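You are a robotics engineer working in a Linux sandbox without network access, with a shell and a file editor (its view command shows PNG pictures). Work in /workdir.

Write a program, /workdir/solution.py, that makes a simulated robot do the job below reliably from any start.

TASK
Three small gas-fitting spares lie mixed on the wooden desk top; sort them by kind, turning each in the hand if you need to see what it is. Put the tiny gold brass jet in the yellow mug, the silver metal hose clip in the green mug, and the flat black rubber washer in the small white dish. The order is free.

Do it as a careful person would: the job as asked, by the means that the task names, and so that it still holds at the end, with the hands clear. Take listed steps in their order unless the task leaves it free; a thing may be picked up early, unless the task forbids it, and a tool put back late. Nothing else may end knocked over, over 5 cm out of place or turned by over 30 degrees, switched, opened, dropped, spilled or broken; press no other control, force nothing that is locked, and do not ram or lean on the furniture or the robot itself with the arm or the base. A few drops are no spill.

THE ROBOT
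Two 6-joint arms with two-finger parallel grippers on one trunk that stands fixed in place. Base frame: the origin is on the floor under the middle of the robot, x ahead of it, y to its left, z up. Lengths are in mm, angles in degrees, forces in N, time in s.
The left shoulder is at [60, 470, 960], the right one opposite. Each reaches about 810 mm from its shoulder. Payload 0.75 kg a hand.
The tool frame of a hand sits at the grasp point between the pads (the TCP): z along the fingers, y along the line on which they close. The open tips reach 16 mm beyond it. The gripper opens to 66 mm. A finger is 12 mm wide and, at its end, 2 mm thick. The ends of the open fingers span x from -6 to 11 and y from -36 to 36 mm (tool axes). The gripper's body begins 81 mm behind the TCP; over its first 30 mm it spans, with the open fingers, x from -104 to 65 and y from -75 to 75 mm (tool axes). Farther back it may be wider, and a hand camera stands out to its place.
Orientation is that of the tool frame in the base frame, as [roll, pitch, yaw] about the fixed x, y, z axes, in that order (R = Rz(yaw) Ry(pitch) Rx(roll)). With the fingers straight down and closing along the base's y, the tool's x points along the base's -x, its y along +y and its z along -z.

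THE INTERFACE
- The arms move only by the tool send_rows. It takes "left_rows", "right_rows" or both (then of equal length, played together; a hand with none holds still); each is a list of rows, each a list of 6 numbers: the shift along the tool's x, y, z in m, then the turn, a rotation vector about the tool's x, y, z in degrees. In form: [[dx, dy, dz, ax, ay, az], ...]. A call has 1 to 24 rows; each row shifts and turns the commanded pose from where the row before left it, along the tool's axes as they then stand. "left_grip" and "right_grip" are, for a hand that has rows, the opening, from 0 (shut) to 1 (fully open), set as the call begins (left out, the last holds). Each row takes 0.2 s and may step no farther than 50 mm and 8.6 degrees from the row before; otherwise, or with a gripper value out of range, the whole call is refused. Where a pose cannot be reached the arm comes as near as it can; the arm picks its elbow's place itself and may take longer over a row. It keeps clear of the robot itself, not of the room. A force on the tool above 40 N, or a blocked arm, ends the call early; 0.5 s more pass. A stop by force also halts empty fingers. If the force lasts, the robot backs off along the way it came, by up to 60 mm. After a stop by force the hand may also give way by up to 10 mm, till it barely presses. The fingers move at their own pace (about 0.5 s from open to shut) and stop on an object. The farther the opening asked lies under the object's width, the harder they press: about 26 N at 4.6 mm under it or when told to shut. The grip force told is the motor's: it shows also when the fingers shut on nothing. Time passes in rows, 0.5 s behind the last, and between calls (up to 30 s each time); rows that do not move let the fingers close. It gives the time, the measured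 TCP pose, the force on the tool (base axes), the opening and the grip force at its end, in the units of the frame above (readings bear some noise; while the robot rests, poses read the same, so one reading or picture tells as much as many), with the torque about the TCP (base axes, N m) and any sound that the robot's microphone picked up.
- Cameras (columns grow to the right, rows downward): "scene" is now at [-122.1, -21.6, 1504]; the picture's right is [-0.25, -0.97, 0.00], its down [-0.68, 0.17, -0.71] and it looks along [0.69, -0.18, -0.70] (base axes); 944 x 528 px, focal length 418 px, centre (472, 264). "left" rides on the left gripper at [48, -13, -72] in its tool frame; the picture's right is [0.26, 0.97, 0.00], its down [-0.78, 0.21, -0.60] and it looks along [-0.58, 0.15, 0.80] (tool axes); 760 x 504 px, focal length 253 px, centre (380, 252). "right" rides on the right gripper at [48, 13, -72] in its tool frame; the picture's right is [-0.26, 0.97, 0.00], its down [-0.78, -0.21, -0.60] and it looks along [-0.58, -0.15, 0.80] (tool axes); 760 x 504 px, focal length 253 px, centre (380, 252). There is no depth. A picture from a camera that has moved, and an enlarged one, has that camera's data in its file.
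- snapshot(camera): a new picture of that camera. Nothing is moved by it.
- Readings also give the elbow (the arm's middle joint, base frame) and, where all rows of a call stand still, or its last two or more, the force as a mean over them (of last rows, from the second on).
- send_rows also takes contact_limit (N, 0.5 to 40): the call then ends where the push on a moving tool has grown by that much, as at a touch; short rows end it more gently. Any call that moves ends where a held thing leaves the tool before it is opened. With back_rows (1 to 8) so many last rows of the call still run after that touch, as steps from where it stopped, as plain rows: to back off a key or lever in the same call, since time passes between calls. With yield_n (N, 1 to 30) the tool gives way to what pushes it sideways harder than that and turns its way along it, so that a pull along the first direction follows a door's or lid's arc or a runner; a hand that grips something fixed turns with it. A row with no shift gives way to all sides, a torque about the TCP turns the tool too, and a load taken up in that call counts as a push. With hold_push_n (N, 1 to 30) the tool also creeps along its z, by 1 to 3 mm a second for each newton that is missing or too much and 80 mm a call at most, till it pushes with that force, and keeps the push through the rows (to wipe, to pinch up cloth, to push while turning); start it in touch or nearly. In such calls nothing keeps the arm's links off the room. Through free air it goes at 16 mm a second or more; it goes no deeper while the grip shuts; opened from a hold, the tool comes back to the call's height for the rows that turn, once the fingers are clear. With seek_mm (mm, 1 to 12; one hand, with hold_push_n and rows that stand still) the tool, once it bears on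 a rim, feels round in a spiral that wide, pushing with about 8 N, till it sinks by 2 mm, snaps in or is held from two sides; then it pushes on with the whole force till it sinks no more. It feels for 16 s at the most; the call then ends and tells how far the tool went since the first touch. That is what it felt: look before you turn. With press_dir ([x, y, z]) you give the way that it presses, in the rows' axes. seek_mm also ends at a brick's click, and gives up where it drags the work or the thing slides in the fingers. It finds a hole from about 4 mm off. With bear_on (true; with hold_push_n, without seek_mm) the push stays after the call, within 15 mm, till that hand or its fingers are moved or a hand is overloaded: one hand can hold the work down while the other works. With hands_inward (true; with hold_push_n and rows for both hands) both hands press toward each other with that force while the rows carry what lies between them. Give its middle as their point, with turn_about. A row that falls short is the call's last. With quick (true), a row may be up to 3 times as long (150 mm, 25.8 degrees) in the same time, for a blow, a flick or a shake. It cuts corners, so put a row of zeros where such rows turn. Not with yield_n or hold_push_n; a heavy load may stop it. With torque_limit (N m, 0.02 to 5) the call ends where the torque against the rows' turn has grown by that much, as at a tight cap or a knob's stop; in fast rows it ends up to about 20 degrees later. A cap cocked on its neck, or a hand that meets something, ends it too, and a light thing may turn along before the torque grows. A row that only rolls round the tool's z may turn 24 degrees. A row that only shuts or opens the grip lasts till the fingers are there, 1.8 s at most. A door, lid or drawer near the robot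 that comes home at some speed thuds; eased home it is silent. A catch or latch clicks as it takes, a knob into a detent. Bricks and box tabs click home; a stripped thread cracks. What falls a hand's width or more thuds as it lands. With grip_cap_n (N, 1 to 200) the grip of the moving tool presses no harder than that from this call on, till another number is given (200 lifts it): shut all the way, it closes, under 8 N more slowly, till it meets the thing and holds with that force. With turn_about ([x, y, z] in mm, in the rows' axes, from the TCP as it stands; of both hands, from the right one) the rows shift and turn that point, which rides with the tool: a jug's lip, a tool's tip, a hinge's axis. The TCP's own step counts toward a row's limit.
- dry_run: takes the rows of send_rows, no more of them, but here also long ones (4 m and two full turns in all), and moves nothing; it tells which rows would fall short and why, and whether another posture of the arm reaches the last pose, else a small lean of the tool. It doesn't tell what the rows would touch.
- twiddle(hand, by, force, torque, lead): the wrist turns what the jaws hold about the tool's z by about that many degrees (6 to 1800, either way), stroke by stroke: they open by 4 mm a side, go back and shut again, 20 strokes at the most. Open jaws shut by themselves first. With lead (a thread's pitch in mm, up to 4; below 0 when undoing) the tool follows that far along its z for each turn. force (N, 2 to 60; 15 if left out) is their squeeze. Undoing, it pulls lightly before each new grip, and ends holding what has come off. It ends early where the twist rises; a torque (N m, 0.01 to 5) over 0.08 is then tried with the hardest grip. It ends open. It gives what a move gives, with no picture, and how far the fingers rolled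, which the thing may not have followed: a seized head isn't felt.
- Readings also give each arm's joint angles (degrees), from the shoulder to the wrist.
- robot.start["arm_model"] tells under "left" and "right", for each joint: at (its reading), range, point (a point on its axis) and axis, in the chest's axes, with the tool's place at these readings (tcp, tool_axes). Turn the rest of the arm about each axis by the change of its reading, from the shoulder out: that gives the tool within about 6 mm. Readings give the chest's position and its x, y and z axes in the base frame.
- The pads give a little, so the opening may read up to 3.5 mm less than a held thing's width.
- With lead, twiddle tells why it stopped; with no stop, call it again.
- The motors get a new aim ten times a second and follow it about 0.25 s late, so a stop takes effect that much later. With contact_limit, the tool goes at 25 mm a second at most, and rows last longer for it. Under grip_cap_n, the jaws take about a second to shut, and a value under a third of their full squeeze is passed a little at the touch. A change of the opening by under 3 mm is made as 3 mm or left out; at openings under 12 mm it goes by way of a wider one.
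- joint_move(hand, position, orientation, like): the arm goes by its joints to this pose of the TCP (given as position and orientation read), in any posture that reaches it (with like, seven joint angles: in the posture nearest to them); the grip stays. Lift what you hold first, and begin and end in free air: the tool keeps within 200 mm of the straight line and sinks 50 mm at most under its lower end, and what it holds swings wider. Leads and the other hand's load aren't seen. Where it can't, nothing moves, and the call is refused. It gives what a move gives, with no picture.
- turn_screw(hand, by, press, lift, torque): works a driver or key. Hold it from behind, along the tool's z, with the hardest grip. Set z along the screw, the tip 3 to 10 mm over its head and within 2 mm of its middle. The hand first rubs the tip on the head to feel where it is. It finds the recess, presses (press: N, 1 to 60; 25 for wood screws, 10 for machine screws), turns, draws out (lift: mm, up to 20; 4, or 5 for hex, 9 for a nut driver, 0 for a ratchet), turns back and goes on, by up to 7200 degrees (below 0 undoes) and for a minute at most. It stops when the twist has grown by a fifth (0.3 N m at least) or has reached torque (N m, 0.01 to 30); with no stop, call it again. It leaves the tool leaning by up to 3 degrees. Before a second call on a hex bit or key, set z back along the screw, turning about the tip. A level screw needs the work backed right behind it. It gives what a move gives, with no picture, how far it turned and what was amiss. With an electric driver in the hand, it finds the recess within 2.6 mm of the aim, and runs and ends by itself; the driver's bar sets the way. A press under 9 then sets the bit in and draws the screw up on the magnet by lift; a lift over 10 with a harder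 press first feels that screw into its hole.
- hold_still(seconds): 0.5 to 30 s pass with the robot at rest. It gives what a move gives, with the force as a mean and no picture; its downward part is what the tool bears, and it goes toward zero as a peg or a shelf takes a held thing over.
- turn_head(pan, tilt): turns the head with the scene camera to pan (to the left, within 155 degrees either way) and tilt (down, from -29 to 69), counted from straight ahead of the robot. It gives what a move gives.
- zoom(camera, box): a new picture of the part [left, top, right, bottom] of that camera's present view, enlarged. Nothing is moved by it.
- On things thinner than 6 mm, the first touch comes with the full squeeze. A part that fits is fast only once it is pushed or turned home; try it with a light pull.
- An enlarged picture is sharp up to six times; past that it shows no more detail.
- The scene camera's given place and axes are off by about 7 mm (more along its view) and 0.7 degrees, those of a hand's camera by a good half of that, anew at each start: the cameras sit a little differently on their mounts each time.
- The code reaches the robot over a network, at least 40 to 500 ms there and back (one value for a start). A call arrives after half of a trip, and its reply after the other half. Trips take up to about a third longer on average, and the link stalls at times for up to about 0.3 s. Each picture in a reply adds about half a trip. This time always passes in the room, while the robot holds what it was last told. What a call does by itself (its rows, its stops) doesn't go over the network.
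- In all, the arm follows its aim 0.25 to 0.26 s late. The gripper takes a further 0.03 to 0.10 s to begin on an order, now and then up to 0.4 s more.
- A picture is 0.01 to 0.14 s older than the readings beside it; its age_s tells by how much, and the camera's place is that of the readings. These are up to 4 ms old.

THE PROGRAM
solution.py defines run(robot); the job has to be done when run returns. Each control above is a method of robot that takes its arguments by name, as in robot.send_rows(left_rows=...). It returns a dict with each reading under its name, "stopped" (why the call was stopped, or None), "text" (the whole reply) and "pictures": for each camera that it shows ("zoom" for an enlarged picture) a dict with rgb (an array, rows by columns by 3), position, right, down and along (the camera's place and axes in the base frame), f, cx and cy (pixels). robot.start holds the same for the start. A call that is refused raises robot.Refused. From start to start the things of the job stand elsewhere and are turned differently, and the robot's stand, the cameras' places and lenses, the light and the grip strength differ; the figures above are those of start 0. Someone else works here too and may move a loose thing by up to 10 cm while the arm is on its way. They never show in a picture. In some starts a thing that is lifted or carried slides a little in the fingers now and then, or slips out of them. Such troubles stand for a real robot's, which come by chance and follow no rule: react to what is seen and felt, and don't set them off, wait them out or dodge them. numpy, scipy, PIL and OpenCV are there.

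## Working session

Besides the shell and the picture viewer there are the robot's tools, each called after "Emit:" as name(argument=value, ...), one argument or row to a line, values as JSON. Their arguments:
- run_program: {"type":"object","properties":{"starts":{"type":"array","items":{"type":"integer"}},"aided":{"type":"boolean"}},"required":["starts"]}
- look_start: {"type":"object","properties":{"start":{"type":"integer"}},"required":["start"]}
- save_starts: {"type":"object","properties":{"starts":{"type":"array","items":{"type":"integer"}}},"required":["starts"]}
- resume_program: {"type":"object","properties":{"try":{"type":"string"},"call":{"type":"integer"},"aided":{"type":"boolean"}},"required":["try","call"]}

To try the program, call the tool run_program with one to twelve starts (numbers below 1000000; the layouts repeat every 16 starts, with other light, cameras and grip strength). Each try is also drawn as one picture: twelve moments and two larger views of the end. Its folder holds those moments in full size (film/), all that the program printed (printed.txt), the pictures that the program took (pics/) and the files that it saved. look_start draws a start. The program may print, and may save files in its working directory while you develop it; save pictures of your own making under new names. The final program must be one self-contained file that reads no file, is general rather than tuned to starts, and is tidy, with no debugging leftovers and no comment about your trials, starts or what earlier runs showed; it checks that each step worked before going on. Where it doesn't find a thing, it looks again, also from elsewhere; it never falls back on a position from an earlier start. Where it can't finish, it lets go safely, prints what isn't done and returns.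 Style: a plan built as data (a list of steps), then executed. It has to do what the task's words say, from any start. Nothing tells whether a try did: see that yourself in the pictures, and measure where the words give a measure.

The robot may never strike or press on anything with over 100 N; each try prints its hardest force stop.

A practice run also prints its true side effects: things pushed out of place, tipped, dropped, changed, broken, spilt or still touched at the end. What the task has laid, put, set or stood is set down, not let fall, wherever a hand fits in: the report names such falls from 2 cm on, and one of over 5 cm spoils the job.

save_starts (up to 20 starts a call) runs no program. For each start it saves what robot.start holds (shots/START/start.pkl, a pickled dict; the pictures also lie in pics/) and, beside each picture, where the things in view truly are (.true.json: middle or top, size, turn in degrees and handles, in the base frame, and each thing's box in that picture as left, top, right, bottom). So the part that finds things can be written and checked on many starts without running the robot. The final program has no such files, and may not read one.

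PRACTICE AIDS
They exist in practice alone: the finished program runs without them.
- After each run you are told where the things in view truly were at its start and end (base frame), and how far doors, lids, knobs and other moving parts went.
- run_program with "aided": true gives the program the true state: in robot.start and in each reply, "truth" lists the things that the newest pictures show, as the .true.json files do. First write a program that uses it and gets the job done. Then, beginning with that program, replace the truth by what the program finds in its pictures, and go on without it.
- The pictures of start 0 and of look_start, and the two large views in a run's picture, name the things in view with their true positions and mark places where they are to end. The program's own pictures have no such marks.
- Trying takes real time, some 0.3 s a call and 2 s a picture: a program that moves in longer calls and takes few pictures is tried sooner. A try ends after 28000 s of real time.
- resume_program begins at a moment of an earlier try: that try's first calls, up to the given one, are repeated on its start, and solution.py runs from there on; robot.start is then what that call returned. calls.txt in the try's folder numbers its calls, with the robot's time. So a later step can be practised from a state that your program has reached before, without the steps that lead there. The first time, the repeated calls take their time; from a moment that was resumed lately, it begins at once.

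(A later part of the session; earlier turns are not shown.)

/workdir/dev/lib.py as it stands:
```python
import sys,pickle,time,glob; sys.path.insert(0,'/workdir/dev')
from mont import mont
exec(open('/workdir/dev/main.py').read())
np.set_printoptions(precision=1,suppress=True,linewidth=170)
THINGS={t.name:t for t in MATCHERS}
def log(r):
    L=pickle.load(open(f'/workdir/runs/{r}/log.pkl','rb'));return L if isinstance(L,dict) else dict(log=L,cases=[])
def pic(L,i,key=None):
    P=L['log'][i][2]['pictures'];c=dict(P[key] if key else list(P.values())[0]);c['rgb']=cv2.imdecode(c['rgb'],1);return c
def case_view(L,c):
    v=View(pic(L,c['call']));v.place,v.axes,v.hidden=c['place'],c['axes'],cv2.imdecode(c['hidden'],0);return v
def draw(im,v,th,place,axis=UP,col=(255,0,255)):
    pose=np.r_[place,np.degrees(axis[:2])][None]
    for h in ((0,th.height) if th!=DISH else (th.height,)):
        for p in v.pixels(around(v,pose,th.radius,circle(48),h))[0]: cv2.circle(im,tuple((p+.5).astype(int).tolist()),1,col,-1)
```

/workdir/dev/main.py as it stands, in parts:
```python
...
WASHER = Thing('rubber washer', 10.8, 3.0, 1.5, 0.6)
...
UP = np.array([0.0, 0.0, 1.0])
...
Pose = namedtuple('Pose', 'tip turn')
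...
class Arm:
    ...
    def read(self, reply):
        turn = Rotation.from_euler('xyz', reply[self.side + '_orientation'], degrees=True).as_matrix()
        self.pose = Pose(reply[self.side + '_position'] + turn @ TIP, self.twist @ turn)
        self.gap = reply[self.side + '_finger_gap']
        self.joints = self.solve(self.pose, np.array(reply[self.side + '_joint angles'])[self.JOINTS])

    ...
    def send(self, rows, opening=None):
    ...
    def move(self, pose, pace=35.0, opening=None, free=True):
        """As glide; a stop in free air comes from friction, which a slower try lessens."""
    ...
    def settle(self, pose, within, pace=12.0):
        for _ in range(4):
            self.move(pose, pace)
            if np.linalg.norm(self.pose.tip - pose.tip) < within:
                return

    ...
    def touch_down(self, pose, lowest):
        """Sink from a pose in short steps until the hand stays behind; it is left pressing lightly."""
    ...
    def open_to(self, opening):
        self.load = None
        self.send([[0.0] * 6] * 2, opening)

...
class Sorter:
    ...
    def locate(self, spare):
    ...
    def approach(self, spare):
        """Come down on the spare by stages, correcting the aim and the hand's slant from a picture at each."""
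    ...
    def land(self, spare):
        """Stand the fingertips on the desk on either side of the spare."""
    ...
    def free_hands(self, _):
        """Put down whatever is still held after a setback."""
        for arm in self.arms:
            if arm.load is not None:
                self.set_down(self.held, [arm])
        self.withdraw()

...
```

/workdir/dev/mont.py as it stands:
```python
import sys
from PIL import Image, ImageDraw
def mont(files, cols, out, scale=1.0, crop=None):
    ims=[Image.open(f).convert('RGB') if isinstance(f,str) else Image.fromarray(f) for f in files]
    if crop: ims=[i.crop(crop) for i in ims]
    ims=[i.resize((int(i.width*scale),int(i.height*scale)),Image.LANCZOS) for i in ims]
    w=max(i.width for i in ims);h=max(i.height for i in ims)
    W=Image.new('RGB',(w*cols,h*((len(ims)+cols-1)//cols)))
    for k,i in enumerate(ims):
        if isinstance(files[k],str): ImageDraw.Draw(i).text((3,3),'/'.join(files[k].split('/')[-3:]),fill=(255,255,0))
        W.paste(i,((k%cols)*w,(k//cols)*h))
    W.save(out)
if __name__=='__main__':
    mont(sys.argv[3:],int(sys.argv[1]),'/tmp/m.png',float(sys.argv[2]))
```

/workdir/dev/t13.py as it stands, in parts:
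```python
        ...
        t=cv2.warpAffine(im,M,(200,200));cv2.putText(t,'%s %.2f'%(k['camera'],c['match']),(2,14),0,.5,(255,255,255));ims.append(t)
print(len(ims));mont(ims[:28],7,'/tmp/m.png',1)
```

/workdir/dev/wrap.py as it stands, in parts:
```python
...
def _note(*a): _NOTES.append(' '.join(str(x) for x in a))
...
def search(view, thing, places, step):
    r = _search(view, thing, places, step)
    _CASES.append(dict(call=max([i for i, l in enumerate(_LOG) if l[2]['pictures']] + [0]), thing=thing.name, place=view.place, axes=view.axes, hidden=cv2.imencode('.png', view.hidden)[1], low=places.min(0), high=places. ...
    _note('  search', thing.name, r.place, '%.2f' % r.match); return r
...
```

Emit:
run_program(
  starts=[2,9,0,1],
  aided=true,
)

```text
start 2: the program ran to its end; ended at 230 s after 142 calls; force stops 0; side effects: none; picture: runs/010_start2/film.png
truly, at the start (base frame, mm): brass jet middle [421.0, -126.0, 806.0], turned 81.0 degrees; mug middle [608.0, -40.0, 847.0], turned 0.0 degrees; hose clip middle [416.0, -221.0, 804.0], turned -66.0 degrees; mug middle [598.0, -150.0, 847.0], turned 0.0 degrees; gas washer middle [426.0, 140.0, 801.0], turned -4.0 degrees; small dish middle [471.0, 59.0, 818.0], turned 161.0 degrees; calculator equals key middle [518.0, 202.0, 825.0], slid to -0.0 (shut 0.0, open 3.0); calculator zero key middle [516.0, 231.0, 825.0], slid to -0.0 (shut 0.0, open 3.0); calculator plus key middle [549.0, 175.0, 825.0], slid to -0.0 (shut 0.0, open 3.0); calculator clear key middle [514.0, 259.0, 825.0], slid to -0.0 (shut 0.0, open 3.0); calculator nine key middle [547.0, 204.0, 825.0], slid to -0.0 (shut 0.0, open 3.0); calculator eight key middle [545.0, 233.0, 825.0], slid to -0.0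 (shut 0.0, open 3.0); calculator minus key middle [578.0, 177.0, 825.0], slid to -0.0 (shut 0.0, open 3.0); calculator seven key middle [543.0, 261.0, 825.0], slid to -0.0 (shut 0.0, open 3.0); calculator six key middle [575.0, 206.0, 825.0], slid to -0.0 (shut 0.0, open 3.0); calculator five key middle [573.0, 235.0, 825.0], slid to -0.0 (shut 0.0, open 3.0)
truly, at the end (base frame, mm): brass jet middle [589.0, -42.0, 813.0], turned -114.0 degrees; mug middle [608.0, -40.0, 847.0], turned 0.0 degrees; hose clip middle [592.0, -142.0, 811.0], turned -74.0 degrees; mug middle [598.0, -150.0, 847.0], turned 0.0 degrees; gas washer middle [473.0, 58.0, 805.0], turned -9.0 degrees; small dish middle [472.0, 59.0, 818.0], turned 161.0 degrees; calculator clear key middle [514.0, 259.0, 825.0], slid to -0.0 (shut 0.0, open 3.0); calculator zero key middle [516.0, 231.0, 825.0], slid to -0.0 (shut 0.0, open 3.0); garlic roll middle [508.0, -491.0, 823.0]; gas receipt middle [530.0, -300.0, 800.0], its own corners [[469.0, -360.0, 800.0], [567.0, -378.0, 800.0], [591.0, -240.0, 800.0], [493.0, -222.0, 800.0]], 100% lying open; calculator equals key middle [518.0, 202.0, 825.0], slid to -0.0 (shut 0.0, open 3.0); calculator seven key middle [543.0, 261.0, 825.0], slid to -0.0 (shut 0.0, open 3.0); calculator eight key middle [545.0, 233.0, 825.0], slid to -0.0 (shut 0.0, open 3.0); calculator nine key middle [547.0, 204.0, 825.0], slid to -0.0 (shut 0.0, open 3.0); calculator four key middle [571.0, 264.0, 825.0], slid to -0.0 (shut 0.0, open 3.0); calculator five key middle [573.0, 235.0, 825.0], slid to -0.0 (shut 0.0, open 3.0)
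truly, parts that move: calculator equals key slides from 0 (shut) to 3 (open) mm: -0 at the start, -0 to -0 on the way, -0 at the end; calculator zero key slides from 0 (shut) to 3 (open) mm: -0 at the start, -0 to -0 on the way, -0 at the end; calculator plus key slides from 0 (shut) to 3 (open) mm: -0 at the start, -0 to -0 on the way, -0 at the end; calculator clear key slides from 0 (shut) to 3 (open) mm: -0 at the start, -0 to -0 on the way, -0 at the end; calculator nine key slides from 0 (shut) to 3 (open) mm: -0 at the start, -0 to -0 on the way, -0 at the end; calculator eight key slides from 0 (shut) to 3 (open) mm: -0 at the start, -0 to -0 on the way, -0 at the end; calculator minus key slides from 0 (shut) to 3 (open) mm: -0 at the start, -0 to -0 on the way, -0 at the end; calculator seven key slides from 0 (shut) to 3 (open) mm: -0 at the start, -0 to -0 on the way, -0 at the end
Done: rubber washer into the white dish
Done: brass jet into the yellow mug
Done: hose clip into the green mug
calls 142 pics 40 cpu 18

start 9: the program ran to its end; ended at 245 s after 171 calls; force stops 0; side effects: gas washer on the floor; picture: runs/010_start9/film.png
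truly, at the start (base frame, mm): brass jet middle [493.0, 89.0, 806.0], turned -136.0 degrees; mug middle [608.0, -40.0, 847.0], turned 0.0 degrees; hose clip middle [492.0, -161.0, 804.0], turned 124.0 degrees; mug middle [598.0, -150.0, 847.0], turned 0.0 degrees; gas washer middle [486.0, 11.0, 801.0], turned 160.0 degrees; small dish middle [573.0, 65.0, 818.0], turned 2.0 degrees; calculator equals key middle [518.0, 201.0, 825.0], slid to -0.0 (shut 0.0, open 3.0); calculator zero key middle [516.0, 230.0, 825.0], slid to -0.0 (shut 0.0, open 3.0); calculator clear key middle [514.0, 259.0, 825.0], slid to -0.0 (shut 0.0, open 3.0); calculator plus key middle [549.0, 175.0, 825.0], slid to -0.0 (shut 0.0, open 3.0); calculator nine key middle [547.0, 204.0, 825.0], slid to -0.0 (shut 0.0, open 3.0); calculator eight key middle [545.0, 232.0, 825.0], slid to -0.0 (shut 0.0, open 3.0); calculator seven key middle [543.0, 261.0, 825.0], slid to -0.0 (shut 0.0, open 3.0); calculator minus key middle [578.0, 177.0, 825.0], slid to -0.0 (shut 0.0, open 3.0); calculator six key middle [576.0, 206.0, 825.0], slid to -0.0 (shut 0.0, open 3.0); calculator five key middle [574.0, 234.0, 825.0], slid to -0.0 (shut 0.0, open 3.0)
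truly, at the end (base frame, mm): mug middle [608.0, -40.0, 847.0], turned 0.0 degrees; mug middle [598.0, -150.0, 847.0], turned 0.0 degrees; gas washer middle [383.0, -459.0, 1.0], turned 1.0 degrees; small dish middle [574.0, 64.0, 818.0], turned 3.0 degrees; calculator clear key middle [514.0, 259.0, 825.0], slid to -0.0 (shut 0.0, open 3.0); calculator zero key middle [516.0, 230.0, 825.0], slid to -0.0 (shut 0.0, open 3.0); calculator seven key middle [543.0, 261.0, 825.0], slid to -0.0 (shut 0.0, open 3.0); calculator equals key middle [518.0, 201.0, 825.0], slid to -0.0 (shut 0.0, open 3.0); garlic roll middle [508.0, -491.0, 823.0]; gas receipt middle [530.0, -300.0, 800.0], its own corners [[469.0, -360.0, 800.0], [567.0, -378.0, 800.0], [591.0, -240.0, 800.0], [493.0, -222.0, 800.0]], 100% lying open; calculator eight key middle [545.0, 232.0, 825.0], slid to -0.0 (shut 0.0, open 3.0); calculator nine key middle [547.0, 204.0, 825.0], slid to -0.0 (shut 0.0, open 3.0); calculator four key middle [571.0, 263.0, 825.0], slid to -0.0 (shut 0.0, open 3.0); calculator five key middle [574.0, 234.0, 825.0], slid to -0.0 (shut 0.0, open 3.0); calculator plus key middle [549.0, 175.0, 825.0], slid to -0.0 (shut 0.0, open 3.0); calculator six key middle [576.0, 206.0, 825.0], slid to -0.0 (shut 0.0, open 3.0)
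truly, parts that move: calculator equals key slides from 0 (shut) to 3 (open) mm: -0 at the start, -0 to -0 on the way, -0 at the end; calculator zero key slides from 0 (shut) to 3 (open) mm: -0 at the start, -0 to -0 on the way, -0 at the end; calculator clear key slides from 0 (shut) to 3 (open) mm: -0 at the start, -0 to -0 on the way, -0 at the end; calculator plus key slides from 0 (shut) to 3 (open) mm: -0 at the start, -0 to -0 on the way, -0 at the end; calculator nine key slides from 0 (shut) to 3 (open) mm: -0 at the start, -0 to -0 on the way, -0 at the end; calculator eight key slides from 0 (shut) to 3 (open) mm: -0 at the start, -0 to -0 on the way, -0 at the end; calculator seven key slides from 0 (shut) to 3 (open) mm: -0 at the start, -0 to -0 on the way, -0 at the end; calculator minus key slides from 0 (shut) to 3 (open) mm: -0 at the start, -0 to -0 on the way, -0 at the end
rubber washer: the fingers are not in the white dish
brass jet: it slipped out of the fingers
brass jet: it was put down for the other hand
Done: rubber washer into the white dish
Done: brass jet into the yellow mug
Done: hose clip into the green mug
calls 171 pics 55 cpu 29

start 0: the program ran to its end; ended at 539 s after 283 calls; force stops 0; side effects: none; picture: runs/010_start0/film.png
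truly, at the start (base frame, mm): brass jet middle [421.0, -99.0, 806.0], turned 18.0 degrees; mug middle [608.0, -40.0, 847.0], turned 0.0 degrees; hose clip middle [421.0, -176.0, 804.0], turned 116.0 degrees; mug middle [568.0, -158.0, 847.0], turned 91.0 degrees; gas washer middle [418.0, 3.0, 801.0], turned 108.0 degrees; small dish middle [518.0, 68.0, 818.0], turned 84.0 degrees; calculator equals key middle [518.0, 201.0, 825.0], slid to -0.0 (shut 0.0, open 3.0); calculator zero key middle [516.0, 230.0, 825.0], slid to -0.0 (shut 0.0, open 3.0); calculator plus key middle [549.0, 175.0, 825.0], slid to -0.0 (shut 0.0, open 3.0); calculator clear key middle [514.0, 259.0, 825.0], slid to -0.0 (shut 0.0, open 3.0); calculator nine key middle [547.0, 204.0, 825.0], slid to -0.0 (shut 0.0, open 3.0); gas receipt middle [530.0, -300.0, 800.0], its own corners [[469.0, -360.0, 800.0], [567.0, -378.0, 800.0], [591.0, -240.0, 800.0], [493.0, -222.0, 800.0]], 100% lying open; calculator eight key middle [545.0, 232.0, 825.0], slid to -0.0 (shut 0.0, open 3.0); calculator minus key middle [578.0, 177.0, 825.0], slid to -0.0 (shut 0.0, open 3.0); calculator seven key middle [543.0, 261.0, 825.0], slid to -0.0 (shut 0.0, open 3.0); calculator six key middle [576.0, 206.0, 825.0], slid to -0.0 (shut 0.0, open 3.0)
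truly, at the end (base frame, mm): mug middle [608.0, -40.0, 847.0], turned 0.0 degrees; mug middle [568.0, -158.0, 847.0], turned 91.0 degrees; gas washer middle [516.0, 64.0, 805.0], turned 160.0 degrees; small dish middle [514.0, 66.0, 818.0], turned 84.0 degrees; calculator clear key middle [514.0, 259.0, 825.0], slid to -0.0 (shut 0.0, open 3.0); calculator zero key middle [516.0, 230.0, 825.0], slid to -0.0 (shut 0.0, open 3.0); garlic roll middle [508.0, -491.0, 823.0]; gas receipt middle [530.0, -300.0, 800.0], its own corners [[469.0, -360.0, 800.0], [567.0, -378.0, 800.0], [591.0, -240.0, 800.0], [493.0, -222.0, 800.0]], 100% lying open; calculator equals key middle [518.0, 201.0, 825.0], slid to -0.0 (shut 0.0, open 3.0); calculator seven key middle [543.0, 261.0, 825.0], slid to -0.0 (shut 0.0, open 3.0); calculator eight key middle [545.0, 232.0, 825.0], slid to -0.0 (shut 0.0, open 3.0); calculator nine key middle [547.0, 204.0, 825.0], slid to -0.0 (shut 0.0, open 3.0); calculator four key middle [571.0, 263.0, 825.0], slid to -0.0 (shut 0.0, open 3.0); calculator five key middle [574.0, 234.0, 825.0], slid to -0.0 (shut 0.0, open 3.0); calculator plus key middle [549.0, 175.0, 825.0], slid to -0.0 (shut 0.0, open 3.0); dinner plate middle [550.0, -500.0, 812.0], turned -90.0 degrees
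truly, parts that move: calculator equals key slides from 0 (shut) to 3 (open) mm: -0 at the start, -0 to -0 on the way, -0 at the end; calculator zero key slides from 0 (shut) to 3 (open) mm: -0 at the start, -0 to -0 on the way, -0 at the end; calculator plus key slides from 0 (shut) to 3 (open) mm: -0 at the start, -0 to -0 on the way, -0 at the end; calculator clear key slides from 0 (shut) to 3 (open) mm: -0 at the start, -0 to -0 on the way, -0 at the end; calculator nine key slides from 0 (shut) to 3 (open) mm: -0 at the start, -0 to -0 on the way, -0 at the end; calculator eight key slides from 0 (shut) to 3 (open) mm: -0 at the start, -0 to -0 on the way, -0 at the end; calculator minus key slides from 0 (shut) to 3 (open) mm: -0 at the start, -0 to -0 on the way, -0 at the end; calculator seven key slides from 0 (shut) to 3 (open) mm: -0 at the start, -0 to -0 on the way, -0 at the end
rubber washer: it slipped out of the fingers
hose clip: the fingers are not in the green mug
rubber washer: it slipped out of the fingers
rubber washer: the hand camera does not show it
rubber washer: it slipped out of the fingers
Done: rubber washer into the white dish
Done: brass jet into the yellow mug
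Done: hose clip into the green mug
calls 283 pics 86 cpu 44

start 1: the program ran to its end; ended at 1109 s after 701 calls; force stops 0; side effects: none; picture: runs/010_start1/film.png
truly, at the start (base frame, mm): brass jet middle [422.0, -88.0, 806.0], turned -92.0 degrees; mug middle [608.0, -40.0, 847.0], turned 0.0 degrees; hose clip middle [484.0, -68.0, 804.0], turned -1.0 degrees; mug middle [497.0, -155.0, 847.0], turned 172.0 degrees; gas washer middle [468.0, 113.0, 801.0], turned -8.0 degrees; small dish middle [543.0, 80.0, 818.0], turned 179.0 degrees; calculator equals key middle [518.0, 201.0, 825.0], slid to -0.0 (shut 0.0, open 3.0); calculator zero key middle [516.0, 230.0, 825.0], slid to -0.0 (shut 0.0, open 3.0); calculator clear key middle [514.0, 259.0, 825.0], slid to -0.0 (shut 0.0, open 3.0); calculator plus key middle [549.0, 175.0, 825.0], slid to -0.0 (shut 0.0, open 3.0); calculator nine key middle [547.0, 204.0, 825.0], slid to -0.0 (shut 0.0, open 3.0); calculator eight key middle [545.0, 232.0, 825.0], slid to -0.0 (shut 0.0, open 3.0); calculator seven key middle [543.0, 261.0, 825.0], slid to -0.0 (shut 0.0, open 3.0); calculator minus key middle [578.0, 177.0, 825.0], slid to -0.0 (shut 0.0, open 3.0); calculator six key middle [576.0, 206.0, 825.0], slid to -0.0 (shut 0.0, open 3.0); calculator five key middle [574.0, 234.0, 825.0], slid to -0.0 (shut 0.0, open 3.0)
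truly, at the end (base frame, mm): mug middle [608.0, -40.0, 847.0], turned 0.0 degrees; hose clip middle [484.0, -68.0, 804.0], turned -1.0 degrees; mug middle [497.0, -155.0, 847.0], turned 172.0 degrees; gas washer middle [591.0, 44.0, 805.0], turned -19.0 degrees; small dish middle [580.0, 55.0, 818.0], turned -173.0 degrees; calculator clear key middle [514.0, 259.0, 825.0], slid to -0.0 (shut 0.0, open 3.0); calculator zero key middle [516.0, 230.0, 825.0], slid to -0.0 (shut 0.0, open 3.0); calculator equals key middle [518.0, 201.0, 825.0], slid to -0.0 (shut 0.0, open 3.0); calculator seven key middle [543.0, 261.0, 825.0], slid to -0.0 (shut 0.0, open 3.0); garlic roll middle [508.0, -491.0, 823.0]; gas receipt middle [530.0, -300.0, 800.0], its own corners [[469.0, -360.0, 800.0], [567.0, -378.0, 800.0], [591.0, -240.0, 800.0], [493.0, -222.0, 800.0]], 100% lying open; calculator eight key middle [545.0, 232.0, 825.0], slid to -0.0 (shut 0.0, open 3.0); calculator nine key middle [547.0, 204.0, 825.0], slid to -0.0 (shut 0.0, open 3.0); calculator four key middle [571.0, 263.0, 825.0], slid to -0.0 (shut 0.0, open 3.0); calculator five key middle [574.0, 234.0, 825.0], slid to -0.0 (shut 0.0, open 3.0); calculator plus key middle [549.0, 175.0, 825.0], slid to -0.0 (shut 0.0, open 3.0)
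truly, parts that move: calculator equals key slides from 0 (shut) to 3 (open) mm: -0 at the start, -0 to -0 on the way, -0 at the end; calculator zero key slides from 0 (shut) to 3 (open) mm: -0 at the start, -0 to -0 on the way, -0 at the end; calculator clear key slides from 0 (shut) to 3 (open) mm: -0 at the start, -0 to -0 on the way, -0 at the end; calculator plus key slides from 0 (shut) to 3 (open) mm: -0 at the start, -0 to -0 on the way, -0 at the end; calculator nine key slides from 0 (shut) to 3 (open) mm: -0 at the start, -0 to -0 on the way, -0 at the end; calculator eight key slides from 0 (shut) to 3 (open) mm: -0 at the start, -0 to -0 on the way, -0 at the end; calculator seven key slides from 0 (shut) to 3 (open) mm: -0 at the start, -0 to -0 on the way, -0 at the end; calculator minus key slides from 0 (shut) to 3 (open) mm: -0 at the start, -0 to -0 on the way, -0 at the end
rubber washer: it slipped out of the fingers
hose clip: the hand camera does not show it
rubber washer: the fingers are not in the white dish
hose clip: the fingers could not be set round it
rubber washer: the fingers are not in the white dish
hose clip: the hand camera does not show it
rubber washer: the fingers are not in the white dish
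hose clip: the hand camera does not show it
rubber washer: the fingers are not in the white dish
hose clip: the hand camera does not show it
rubber washer: the fingers are not in the white dish
hose clip: the hand camera does not show it
rubber washer: it slipped out of the fingers
hose clip: the fingers could not be set round it
NOT DONE: rubber washer into the white dish
Done: brass jet into the yellow mug
NOT DONE: hose clip into the green mug
calls 701 pics 172 cpu 80
```

```bash
cd /workdir && sed -n '/== land rubber/,/== approach brass/p' runs/010_start9/notes.txt | grep -v "lens\|pic call" | cut -c1-210 | sed 's/  */ /g' | head -75; grep twist runs/010_start9/notes.txt | sed 's/  */ /g' | tr '\n' ';'
```

```text
== land rubber washer call 18 t 24.5
 move#19 l to [487.5 9.1 812.6] d [ 1.4 -1.8 -4.2] off [-0.9 -0.1 -0.7] rot [0.2 0.4 0. ] gap 37.0 F [-15.6 16.1 2.4] lag [ 0.15 -0.53 -0.47 -0.17 -0.67 -0.05]
 move#20 l to [487.5 9.1 809.1] d [ 0.9 0.1 -2.8] off [ 1.8 -2. 1.3] rot [-0.2 -0.4 -0. ] gap 37.0 F [ 5.2 -5.7 3.9] lag [ 0.09 -0.73 0.28 0.06 -0.44 -0.16]
 move#21 l to [487.5 9.1 805.6] d [-1.8 2. -4.8] off [ 1.6 -1.6 1. ] rot [-0.5 -0.4 -0.1] gap 37.0 F [ 9.1 -10.2 7.8] lag [-0.15 -0.43 -0.34 0.03 0.1 0.17]
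 move#22 l to [487.5 9.1 802.1] d [-1.6 1.6 -4.5] off [ 1.6 -1.5 4.4] rot [-0.4 -0.5 -0.1] gap 36.8 F [ 7.9 -8.5 7. ] lag [-0.18 -0.14 -0.23 -0.1 0.52 0.1 ]
 move#23 l to [487.5 9.1 798.6] d [-1.6 1.5 -7.9] off [ 1.8 -1.7 7.9] rot [-0.6 -0.4 0.4] gap 37.0 F [-4.8 5. 11.2] lag [-0.18 0.11 -0.03 0.25 -0.68 -0.47]
 TOUCH 806.5
 search rubber washer [485.5 9.9 806.5] 0.93
 move#25 l to [489.3 7.3 812.5] d [0. 0. 6.] off [-0.8 1.8 -4.1] rot [0.4 0.3 0. ] gap 37.0 F [-14.7 14.9 -0.5] lag [-0.1 -0.75 -0.72 -0.13 0.14 0.05]
 move#26 l to [483.9 11.6 811.5] d [-4.5 2.5 3.1] off [ 1.1 -1.5 -4. ] rot [0.1 0.2 0. ] gap 37.0 F [ 23.6 -22.1 -4.6] lag [ 0.14 -3.47 0.84 0.14 -0.94 -0.13]
 move#27 l to [483.9 11.6 811.5] d [-1.1 1.5 4. ] off [ 0. 0.2 -0.9] rot [-0.3 -0.2 0.1] gap 37.0 F [ 22.9 -21.8 -4.6] lag [ 0.16 -3.01 -0.16 0.09 0.02 -0.12]
 move#28 l to [483.9 11.6 808. ] d [-0. -0.2 -2.6] off [-1. 0.2 -0.4] rot [ 0.1 0.3 -0.1] gap 37.0 F [-18.4 19.5 1.6] lag [ 0.15 -0.48 -0.58 -0.08 0.04 0.03]
 move#29 l to [483.9 11.6 804.5] d [ 1. -0.2 -3.1] off [-0.3 -0.7 2.1] rot [-0. -0.1 0.1] gap 37.0 F [ 11.5 -10.4 12.6] lag [ 0.05 -0.32 0.11 0.01 -0.34 -0.19]
 move#30 l to [483.9 11.6 801. ] d [ 0.3 0.7 -5.6] off [-0.4 -0.8 5.6] rot [-0.1 -0. 0. ] gap 37.0 F [ 0.8 -1.5 13.7] lag [-0.24 -0.04 0.25 0.19 -0.78 -0.31]
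 move#31 l to [483.9 11.6 797.5] d [ 0.4 0.8 -9.1] off [-0.1 -0.7 9. ] rot [-0.2 -0. 0.1] gap 36.8 F [ 6. -7. 16.2] lag [-0.19 0.31 0.24 0.11 -1. -0.33]
 TOUCH 806.5
 search rubber washer [486. 9.8 806.5] 0.94
== grip rubber washer call 32 t 42.5
 move#34 l to [491.3 15.6 831.4] d [ 0. 0. 25.] off [-3.7 -1.1 -2.8] rot [ 0.4 0.4 -0.4] gap 19.0 F [-1.3 1.7 -9. ] lag [ 0.22 -3.23 -0.7 -0.19 0.04 0.16]
== carry rubber washer call 34 t 45.9
 search white dish [ 497.1 -317. 800. ] 0.36
 search yellow mug [598. -38.5 800. ] 0.53
 search green mug [ 588.9 -148.1 800. ] 0.86
 RELEASE lean 29 entry [ 2.4 -1.8 43.5] deep [ 2.4 -1.8 5.5]
 move#36 l to [487.5 14.5 857. ] d [ 0. 0. 28.4] off [ 0.2 0.4 -0.1] rot [ 0. -0.1 0.2] gap 19.0 F [-3.1 1. -8.9] lag [-0.17 -3.15 -0.78 -0.05 0.17 -0.06]
 move#37 l to [483.6 31.5 857. ] d [-4.2 16.6 0.1] off [-0.2 -0.7 2.7] rot [-0.1 0. 0.1] gap 19.0 F [ 20.2 -18.7 -2.2] lag [-0.21 -2.98 0.17 0.1 -0.41 -0.26]
 move#38 l to [494.9 35.8 857. ] d [11.5 5. -2.7] off [ 1.2 0.9 -0.6] rot [ 0.1 0.1 -0.2] gap 19.0 F [ 19.4 -18.5 -2.6] lag [-0.02 -3.18 0.36 -0.09 -0.56 0.25]
 move#39 l to [574.1 63.2 857. ] d [78. 26.5 0.6] off [-1.4 -0.9 -0.5] rot [ 0. 0.1 -0.3] gap 19.0 F [-23.7 18.2 -1.4] lag [-0.14 -0.4 -0.98 -0.3 0.22 0.32]
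 search white dish [573.9 66.2 806.5] 0.89
 measure white dish [574.2 65.9 807.6] [-1.7 0.1] 0.96
== put rubber washer call 40 t 52.9
 move#41 l to [575.5 64.1 851.1] d [ 2.9 1.9 -5.5] off [ 2.2 -0.5 1.1] rot [ 0. -0.3 0.1] gap 19.0 F [-10.3 7.2 1.9] lag [-0.12 -0.72 -0.24 0.05 -0.69 0.08]
 move#42 l to [575.5 64.1 821.1] d [ -2.2 0.5 -31.1] off [-0.5 0.8 -1.1] rot [-0.1 -0.2 0.2] gap 19.0 F [-10.8 6.9 3.4] lag [-0.13 -0.31 -0.66 0.05 0.23 -0.02]
 move#43 l to [575.5 64.1 817.6] d [ 0.5 -0.8 -2.4] off [-0.1 0.5 -0.7] rot [0.1 0.1 0.2] gap 19.0 F [-24. 17.9 2.1] lag [-0.12 -0.44 -0.91 0.19 0.11 -0.28]
 move#44 l to [575.5 64.1 814.1] d [ 0.1 -0.5 -2.8] off [0.6 0. 1.5] rot [-0. -0.1 0.2] gap 19.0 F [ 0.7 -1.2 5. ] lag [-0.13 -0.34 -0.27 0.22 -0.11 -0.31]
 move#45 l to [575.5 64.1 810.6] d [-0.6 -0. -5. ] off [0.8 0.1 1.4] rot [-0. -0.1 0.2] gap 19.0 F [0.5 0. 5.4] lag [-0.11 -0.37 -0.23 0.21 -0.13 -0.28]
 move#46 l to [575.5 64.1 807.1] d [-0.8 -0.1 -4.9] off [ 2.1 -0.7 4.6] rot [-0.3 -0.5 0.2] gap 19.0 F [11.5 -9.5 9.2] lag [-0.1 -0.13 -0.22 0.2 0.12 -0.25]
 move#47 l to [575.5 64.1 803.6] d [-2.1 0.7 -8.1] off [ 2.6 -1. 8.1] rot [-0.4 -0.6 0.1] gap 19.0 F [ 3.3 -3.2 10.1] lag [-0.1 0.16 -0.16 0.23 -0.03 -0.28]
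 TOUCH 811.6
 search white dish [570.1 76.9 807.6] 0.37
 move#49 l to [575.5 64.1 851.1] d [-2.6 1. 39.4] off [ 0.1 0.5 -0.1] rot [-0.4 0.1 0.3] gap 19.0 F [-1.9 1.9 -8.3] lag [-0.02 -2.92 -1.46 -0.28 0.68 0.12]
!! SETBACK the fingers are not in the white dish
== free_hands brass jet call 49 t 66.4
 move#50 l to [575.6 64.7 929.6] d [ 0. 0. 78.6] off [-0.4 -0.1 1.7] rot [0.1 0.2 0. ] gap 19.0 F [-1.2 1.4 -9.4] lag [ 0.12 -3.22 -0.41 -0.01 -0.43 0.16]
 STOPPED stopped in row 10 (left hand): the held thing left the tool; the comma
 heard: thud, thud, thud stopped in row 1
!! SETBACK it slipped out of the fingers
== free_hands hose clip call 51 t 71.5
 heard: thud
 move#52 l to [ 260. 338.3 1075. ] d [-157.9 308.8 136.7] off [-1.8 1.5 15.4] rot [-3. -3.7 -0.1] gap 0.0 F [ 9.8 -6.9 6.7] lag [ 0.42 0.15 -0.2 -0.57 0.77 0.57]
== locate hose clip call 53 t 76.6
 search white dish [580.8 66.9 800. ] 0.96
 search yellow mug [598.2 -38.2 800. ] 0.86
 search green mug [ 589. -148.2 800. ] 0.86
 search rubber washer [564.2 49.4 800. ] 0.11
 search brass jet [499.1 90.2 800. ] 0.71
 search hose clip [ 502.3 -159.7 800. ] 0.70
 GRASP right swivel -15 lean 9 clear 19.4 handles [0, 0]
== approach hose clip call 54 t 76.6
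 move#55 r to [ 488.2 -164.8 927. ] d [ 228.9 174.8 -148.6] off [-0.4 0.3 0.2] rot [ 0.1 -0.1 0.4] gap 39.0 F [-17.3 -13.1 -4.1] lag [ 0.14 -0.06 -1.01 -0.32 0.51 0.56]
 search hose clip [ 502.1 -159.6 800. ] 0.69
 search hose clip [ 494.5 -165.4 800. ] 0.82
 move#58 r to [ 483. -169.6 910. ] d [ -4.9 -5.1 -17.2] off [ 0. 0.2 -0.9] rot [ 0.1 -0.2 0.3] gap 39.0 F [18.7 15. -0.1] lag [-0.17 -2.42 -0.04 -0.18 -0.04 0.49]
 search hose clip [ 494.8 -165.4 800. ] 0.77
 twist [0. 0. 0.] point [ 494.8 -165.4 804. ]
 move#60 r to [ 490.5 -167. 862. ] d [ 7.5 2.4 -47.1] off [-1.3 1.1 1.2] rot [-0.1 0.2 -0.1] gap 39.0 F [1.2 1.8 6.2] lag [-0.34 -0.18 0.25 -0.22 -0.58 0.23]
 search hose clip [ 494.3 -163.6 800. ] 0.78
 twist [2. 0.5 0.3] point [ 493.8 -161.5 803.9]
 move#62 r to [ 489.8 -163. 837.9] d [ 0.6 2.9 -25.3] off [-1. 0.4 -1.7] rot [-0.1 0.1 0.1] gap 39.0 F [-2.9 -4.6 3.8] lag [ 0.03 -0.31 0.1 -0.14 -0.42 0.22]
 search hose clip [ 494.1 -161.4 799.9] 0.79
 twist [2.1 0.4 0.2] point [ 494. -161.4 804.1]
 move#64 r to [ 490. -162.9 818.1] d [ 1.2 -0.3 -18.1] off [0.7 1.1 2.3] rot [ 0.2 -0.3 -0.1] gap 39.0 F [2.2 2.9 5.3] lag [-0.35 -0.05 0.15 -0.12 -0.31 0.1 ]
 search hose clip [ 494. -161.7 800.1] 0.79
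 twist [1.9 0.3 0.2] point [ 494. -161.6 804.2]
== land hose clip call 65 t 91.0
 twist [0. 0. 0.] point [482.3 1.3 801.5]; twist [ 2.9 -2.4 1.4] point [487.1 7.5 801.9]; twist [ 3.3 -4.5 -1.3] point [489.7 7.7 803.5]; twist [ 2.8 -4.3 -0.7] point [489.1 7.3 804.1]; twist [0. 0. 0.] point [ 494.8 -165.4 804. ]; twist [2. 0.5 0.3] point [ 493.8 -161.5 803.9]; twist [2.1 0.4 0.2] point [ 494. -161.4 804.1]; twist [1.9 0.3 0.2] point [ 494. -161.6 804.2]; twist [0. 0. 0.] point [488.2 77.9 806.5]; twist [ 3.7 -1.5 0.4] point [491.1 85.3 806.7]; twist [ 4.1 -3.2 -1.5] point [494. 85.4 806.4]; twist [ 3.9 -3.6 -2.3] point [494. 85.3 807.8]; twist [0. 0. 0.] point [429. -11.6 806.5]; twist [1.6 1.5 0.5] point [426.1 -8.4 806.5]; twist [ 2.3 0.8 -0.4] point [426.8 -7.9 808.6]; twist [ 2.4 0.8 -0.4] point [426.7 -7.9 808.9];
```

```bash
cd /workdir && cat > dev/slips.py <<'E'
import sys,re
for r in sys.argv[1:]:
    lines=open(f'/workdir/runs/{r}/notes.txt').read().split('\n');out=None
    for l in lines:
        if l.startswith('== grip'): out=[r[4:],l.split()[3],'t'+l.split()[-1]]
        elif out is None: continue
        elif l.startswith('=='):
            if l.split()[1] in('locate','confirm'): print(' '.join(out),l.split()[1]);out=None
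            else: out.append(l.split()[1][:4]+'@'+l.split()[-1])
        elif 'move#' in l:
            m=re.search(r'to \[(.*?)\].*gap (\S+)',l);z=float(m.group(1).split()[2]);s='%d/%s'%(z-800,m.group(2))
            if 'TOUCH' in out[-1] or abs(z-last)>4.5 if 'last' in dir() else True: out.append(s)
            last=z
        elif 'STOPPED' in l: out.append('STOP'+l.split()[4])
        elif 'heard' in l: out.append('thud*%d'%l.count('thud'))
        elif '!!' in l: out.append('!'+l.split()[-1]+'!' if 'slip' not in l else '!SLIP!')
E
python3 dev/slips.py 010_start{2,9,0,1}
```

```text
start2 washer t58.5 24/20.2 carr@62.6 50/20.2 put@70.6 42/20.2 12/20.2 42/29.2 confirm
start2 jet t122.1 25/10.9 carr@126.2 116/10.8 put@136.8 109/10.8 83/10.8 109/19.8 confirm
start2 clip t196.6 25/18.1 carr@200.8 115/18.1 put@211.2 109/18.1 71/18.1 109/27.1 confirm
start9 washer t42.5 31/19.0 carr@45.9 57/19.0 put@52.9 51/19.0 21/19.0 51/19.0 !dish! free@66.4 129/19.0 STOP10 thud*3 !SLIP! free@71.5 thud*1 275/0.0 locate
start9 clip t100.0 24/18.0 carr@103.6 116/18.0 put@112.2 110/18.0 72/18.0 110/27.0 confirm
start9 jet t157.2 29/10.8 carr@160.6 59/10.8 16/10.8 !hand! insp@176.5 137/29.8 275/29.8 free@183.8 locate
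start9 jet t213.7 25/10.8 carr@217.2 116/10.8 put@226.6 106/10.8 80/10.5 106/19.5 confirm
start0 washer t42.8 25/19.4 carr@47.6 51/19.4 STOP4 !SLIP! free@52.8 137/0.0 275/0.0 locate
start0 jet t107.8 26/10.9 carr@112.5 117/10.9 put@124.1 109/10.9 83/10.9 109/19.8 confirm
start0 clip t176.5 26/18.2 carr@181.3 117/18.2 put@191.6 111/18.2 73/18.2 111/18.2 !mug! insp@200.6 124/18.2 14/18.2 137/39.2 275/39.2 free@231.0 locate
start0 washer t269.6 25/19.4 carr@274.7 50/19.4 STOP6 !SLIP! free@280.4 137/0.0 275/0.0 locate
start0 clip t322.3 25/18.2 carr@327.1 115/18.2 put@340.0 109/18.2 67/18.2 109/27.2 confirm
start0 washer t426.1 25/19.4 carr@430.7 55/19.4 STOP5 !SLIP! insp@441.3 137/0.0 275/0.0 free@449.9 locate
start0 washer t489.3 25/19.4 carr@494.1 50/19.4 put@506.2 45/19.4 15/19.4 45/28.3 confirm
start1 washer t36.3 25/19.2 carr@40.1 51/19.2 STOP4 !SLIP! free@44.5 137/0.0 274/0.0 locate
start1 jet t81.9 26/12.4 carr@85.7 117/12.4 put@98.9 112/12.4 86/12.4 112/21.4 confirm
start1 washer t234.9 26/20.5 carr@238.7 51/20.5 put@246.5 44/20.5 14/20.5 44/20.5 !dish! free@261.6 123/20.5 13/20.5 137/37.4 274/37.4 locate
start1 washer t406.1 25/20.5 carr@409.9 51/20.5 put@418.1 44/20.5 14/20.5 44/20.5 !dish! free@432.8 123/20.5 13/20.5 137/37.4 274/37.4 locate
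start1 washer t581.0 25/20.4 carr@584.9 51/20.4 put@593.7 45/20.4 15/20.4 45/20.4 !dish! free@606.8 123/20.4 13/20.4 137/37.4 274/37.4 locate
start1 washer t723.6 25/20.2 carr@727.4 51/20.2 put@735.6 44/20.2 14/20.2 44/20.2 !dish! free@748.4 122/20.2 12/20.2 137/37.2 274/37.2 locate
start1 washer t866.9 25/19.6 carr@870.7 51/19.6 put@879.0 45/19.6 15/19.6 45/19.1 !dish! free@896.0 124/19.1 14/19.1 137/37.2 274/37.2 locate
start1 washer t988.6 25/19.2 carr@992.4 51/19.2 put@1001.1 45/19.2 15/19.2 STOP7 !SLIP! free@1015.5 137/0.0 274/0.0 locate
```

```bash
cd /workdir/dev && cat > t15.py <<'E'
from lib import *
import re
ims=[]
for r in ['010_start2','010_start9','010_start0','010_start1']:
    L=log(r);lines=open(f'/workdir/runs/{r}/notes.txt').read().split('\n')
    last=None
    for i,l in enumerate(lines):
        m=re.search(r'pic call (\d+)',l)
        if m: last=int(m.group(1))
        if l.startswith('== grip rubber') or l.startswith('== put rubber'):
            c=pic(L,last);im=c['rgb'].copy()
            gap=[x[2]['left_finger_gap'] for x in L['log'][last:last+4] if 'left_finger_gap' in x[2]]
            if 'put' in l: im=cv2.resize(im[170:290,300:480],(760,504),interpolation=cv2.INTER_CUBIC)
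            im=np.clip(255*(im/255.)**0.6,0,255).astype(np.uint8)
            cv2.putText(im,'%s %s %s'%(r[4:],l.split()[1],gap[0]),(5,40),0,1.4,(255,255,0),3);ims.append(im)
print(len(ims));mont(ims[:20],5,'/tmp/m.png',0.4)
E
python3 t15.py
```

```text
22
```

View /tmp/m.png

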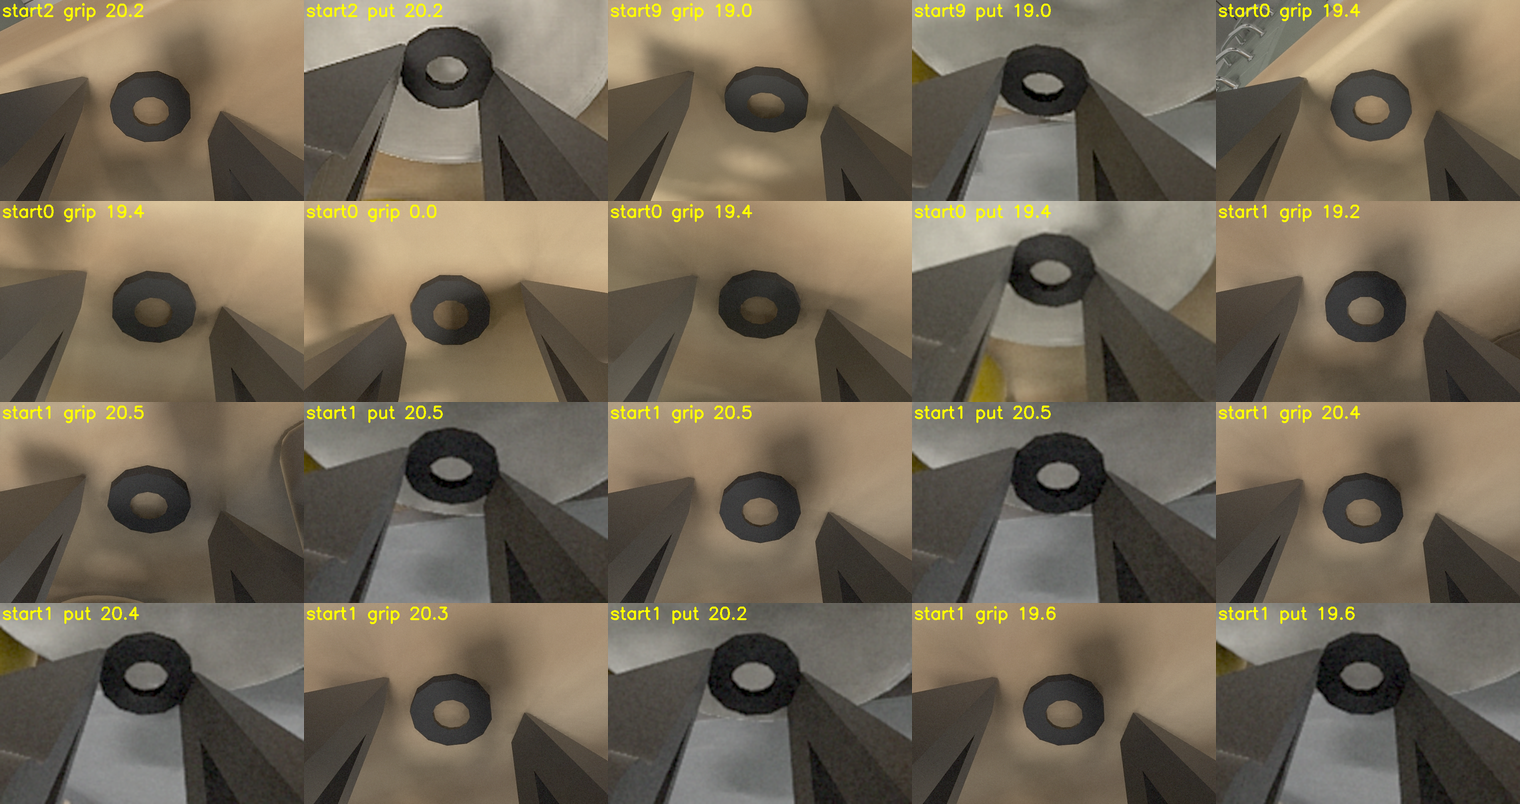

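```bash
cd /workdir/dev && cat > t16.py <<'E'
from lib import *
for r in sys.argv[1:]:
    L=log(r)['log'];t0=0
    for i,(n,k,rep) in enumerate(L):
        if n=='send_rows' and (k.get('left_grip')==0 or k.get('right_grip')==0): t0=rep['time_s']
        if rep.get('stopped') and 'left the tool' in rep['stopped']:
            s='left' if 'left_rows' in k else 'right'
            prev=[x[2] for x in L[:i] if s+'_position' in x[2]][-1]
            nxt=[(j,t['centre'],t['tilt']) for j,x in enumerate(L[i:i+12]) for t in x[2].get('truth',[]) if t['name']=='gas washer'][:1]
            print(r,i,'held %.1f s'%(rep['time_s']-t0),'from',prev[s+'_position'],'at',rep[s+'_position'],'rows',len(k[s+'_rows']),'gap',prev[s+'_finger_gap'],rep[s+'_finger_gap'],'grip',prev[s+'_grasp_force'],nxt)
    print(r,'force',sorted({round(x[2]['left_grasp_force']) for x in L if 'left_grasp_force' in x[2]}))
print(rep['text'][:0], [x[2]['text'][:400] for x in L if x[2].get('stopped')][:1])
E
python3 t16.py 010_start{9,0,1} 009_start9
```

```text
010_start9 51 held 27.6 s from [574.2, 67.1, 948.5] at [419.4, 30.1, 955.7] rows 11 gap 19.0 0.0 grip 31.1 [(0, [141.0, -559.0, 113.0], 103)]
010_start9 force [0, 24, 25, 30, 31, 32]
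010_start0 30 held 7.6 s from [415.6, 2.5, 870.2] at [441.5, 28.5, 864.8] rows 4 gap 19.4 0.0 grip 26.0 [(0, [437.0, 31.0, 801.0], 0)]
010_start0 150 held 8.5 s from [439.4, 29.1, 868.1] at [438.5, 30.2, 866.5] rows 15 gap 19.4 0.0 grip 26.1 [(0, [489.0, -5.0, 801.0], 180)]
010_start0 232 held 12.9 s from [425.5, -5.8, 875.4] at [425.2, -7.2, 846.1] rows 8 gap 19.4 0.0 grip 26.1 [(0, [446.0, 36.0, 801.0], 0)]
010_start0 force [0, 20, 21, 26, 27]
010_start1 31 held 6.5 s from [468.2, 108.5, 867.2] at [474.6, 121.0, 868.8] rows 4 gap 19.2 0.0 grip 32.8 [(0, [502.0, 106.0, 801.0], 0)]
010_start1 641 held 25.2 s from [583.0, 47.6, 827.0] at [580.4, 50.9, 857.6] rows 8 gap 19.2 0.0 grip 32.8 [(0, [591.0, 44.0, 805.0], 0)]
010_start1 force [0, 1, 25, 26, 32, 33, 34]
009_start9 242 held 2.4 s from [497.4, 17.3, 818.7] at [497.7, 17.3, 844.2] rows 7 gap 19.0 0.0 grip 30.7 [(0, [506.0, 19.0, 801.0], 0)]
009_start9 force [0, 1, 24, 25, 31, 32]
 ['time_s: 51.1\nleft_position: [480.0, 16.1, 955.3]\nleft_orientation: [179.9, 17.0, 133.4]\nleft_ft_force: [-21.1, 24.5, -7.1]\nleft_moment: [-0.2, -0.25, 0.0]\nleft_finger_gap: 37.0\nleft_grasp_force: 0.0\nleft_joint angles: [47.3, 47.5, 0.0, 37.2, -0.3, 78.3, 0.7]\nleft_elbow: [237.0, 278.0, 1119.0]\nright_position: [265.2, -334.6, 1088.9]\nright_orientation: [179.9, -0.4, -146.7]\nright_ft_force: [1.3, 1.4']
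```

```bash
cd /workdir && cat > dev/exp1.py <<'E'

def _run(robot):
    s = Sorter(robot)
    for trial, (cap, swivel) in enumerate([(200, 0), (200, 15), (8, 0), (8, 15)]):
        try:
            s.free_hands(None); s.locate(WASHER)
            s.grasp = s.grasp._replace(azimuth=s.grasp.azimuth + swivel)
            s.approach(WASHER); s.land(WASHER)
            arm = s.grasp.arm
            robot.send_rows(**{arm.side + '_rows': [[0.0] * 6]}, grip_cap_n=cap)
            arm.send([[0.0] * 6] * 8, 0)
            arm.load = np.zeros((3, 3))
            base = arm.pose
            box = [330, 190, 456, 274] if arm.side == 'left' else [304, 190, 430, 274]
            _note('TRIAL', trial, cap, arm.gap); robot.zoom(camera=arm.side, box=box)
            for k in range(8):
                arm.move(Pose(base.tip + (14 + 8 * (k % 2)) * UP + [12 * (k % 2), 0, 0], base.turn), 4)
                _note('HOLD', k, arm.gap); robot.zoom(camera=arm.side, box=box)
            above = Pose(base.tip + 8 * UP, base.turn); arm.settle(above, 3); arm.touch_down(above, 770); arm.open_to(37)
        except Setback as e:
            print(trial, e); _note('!!', e)
E
cat dev/main.py dev/wrap.py dev/exp1.py > solution.py
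```

```text
(no output)
```

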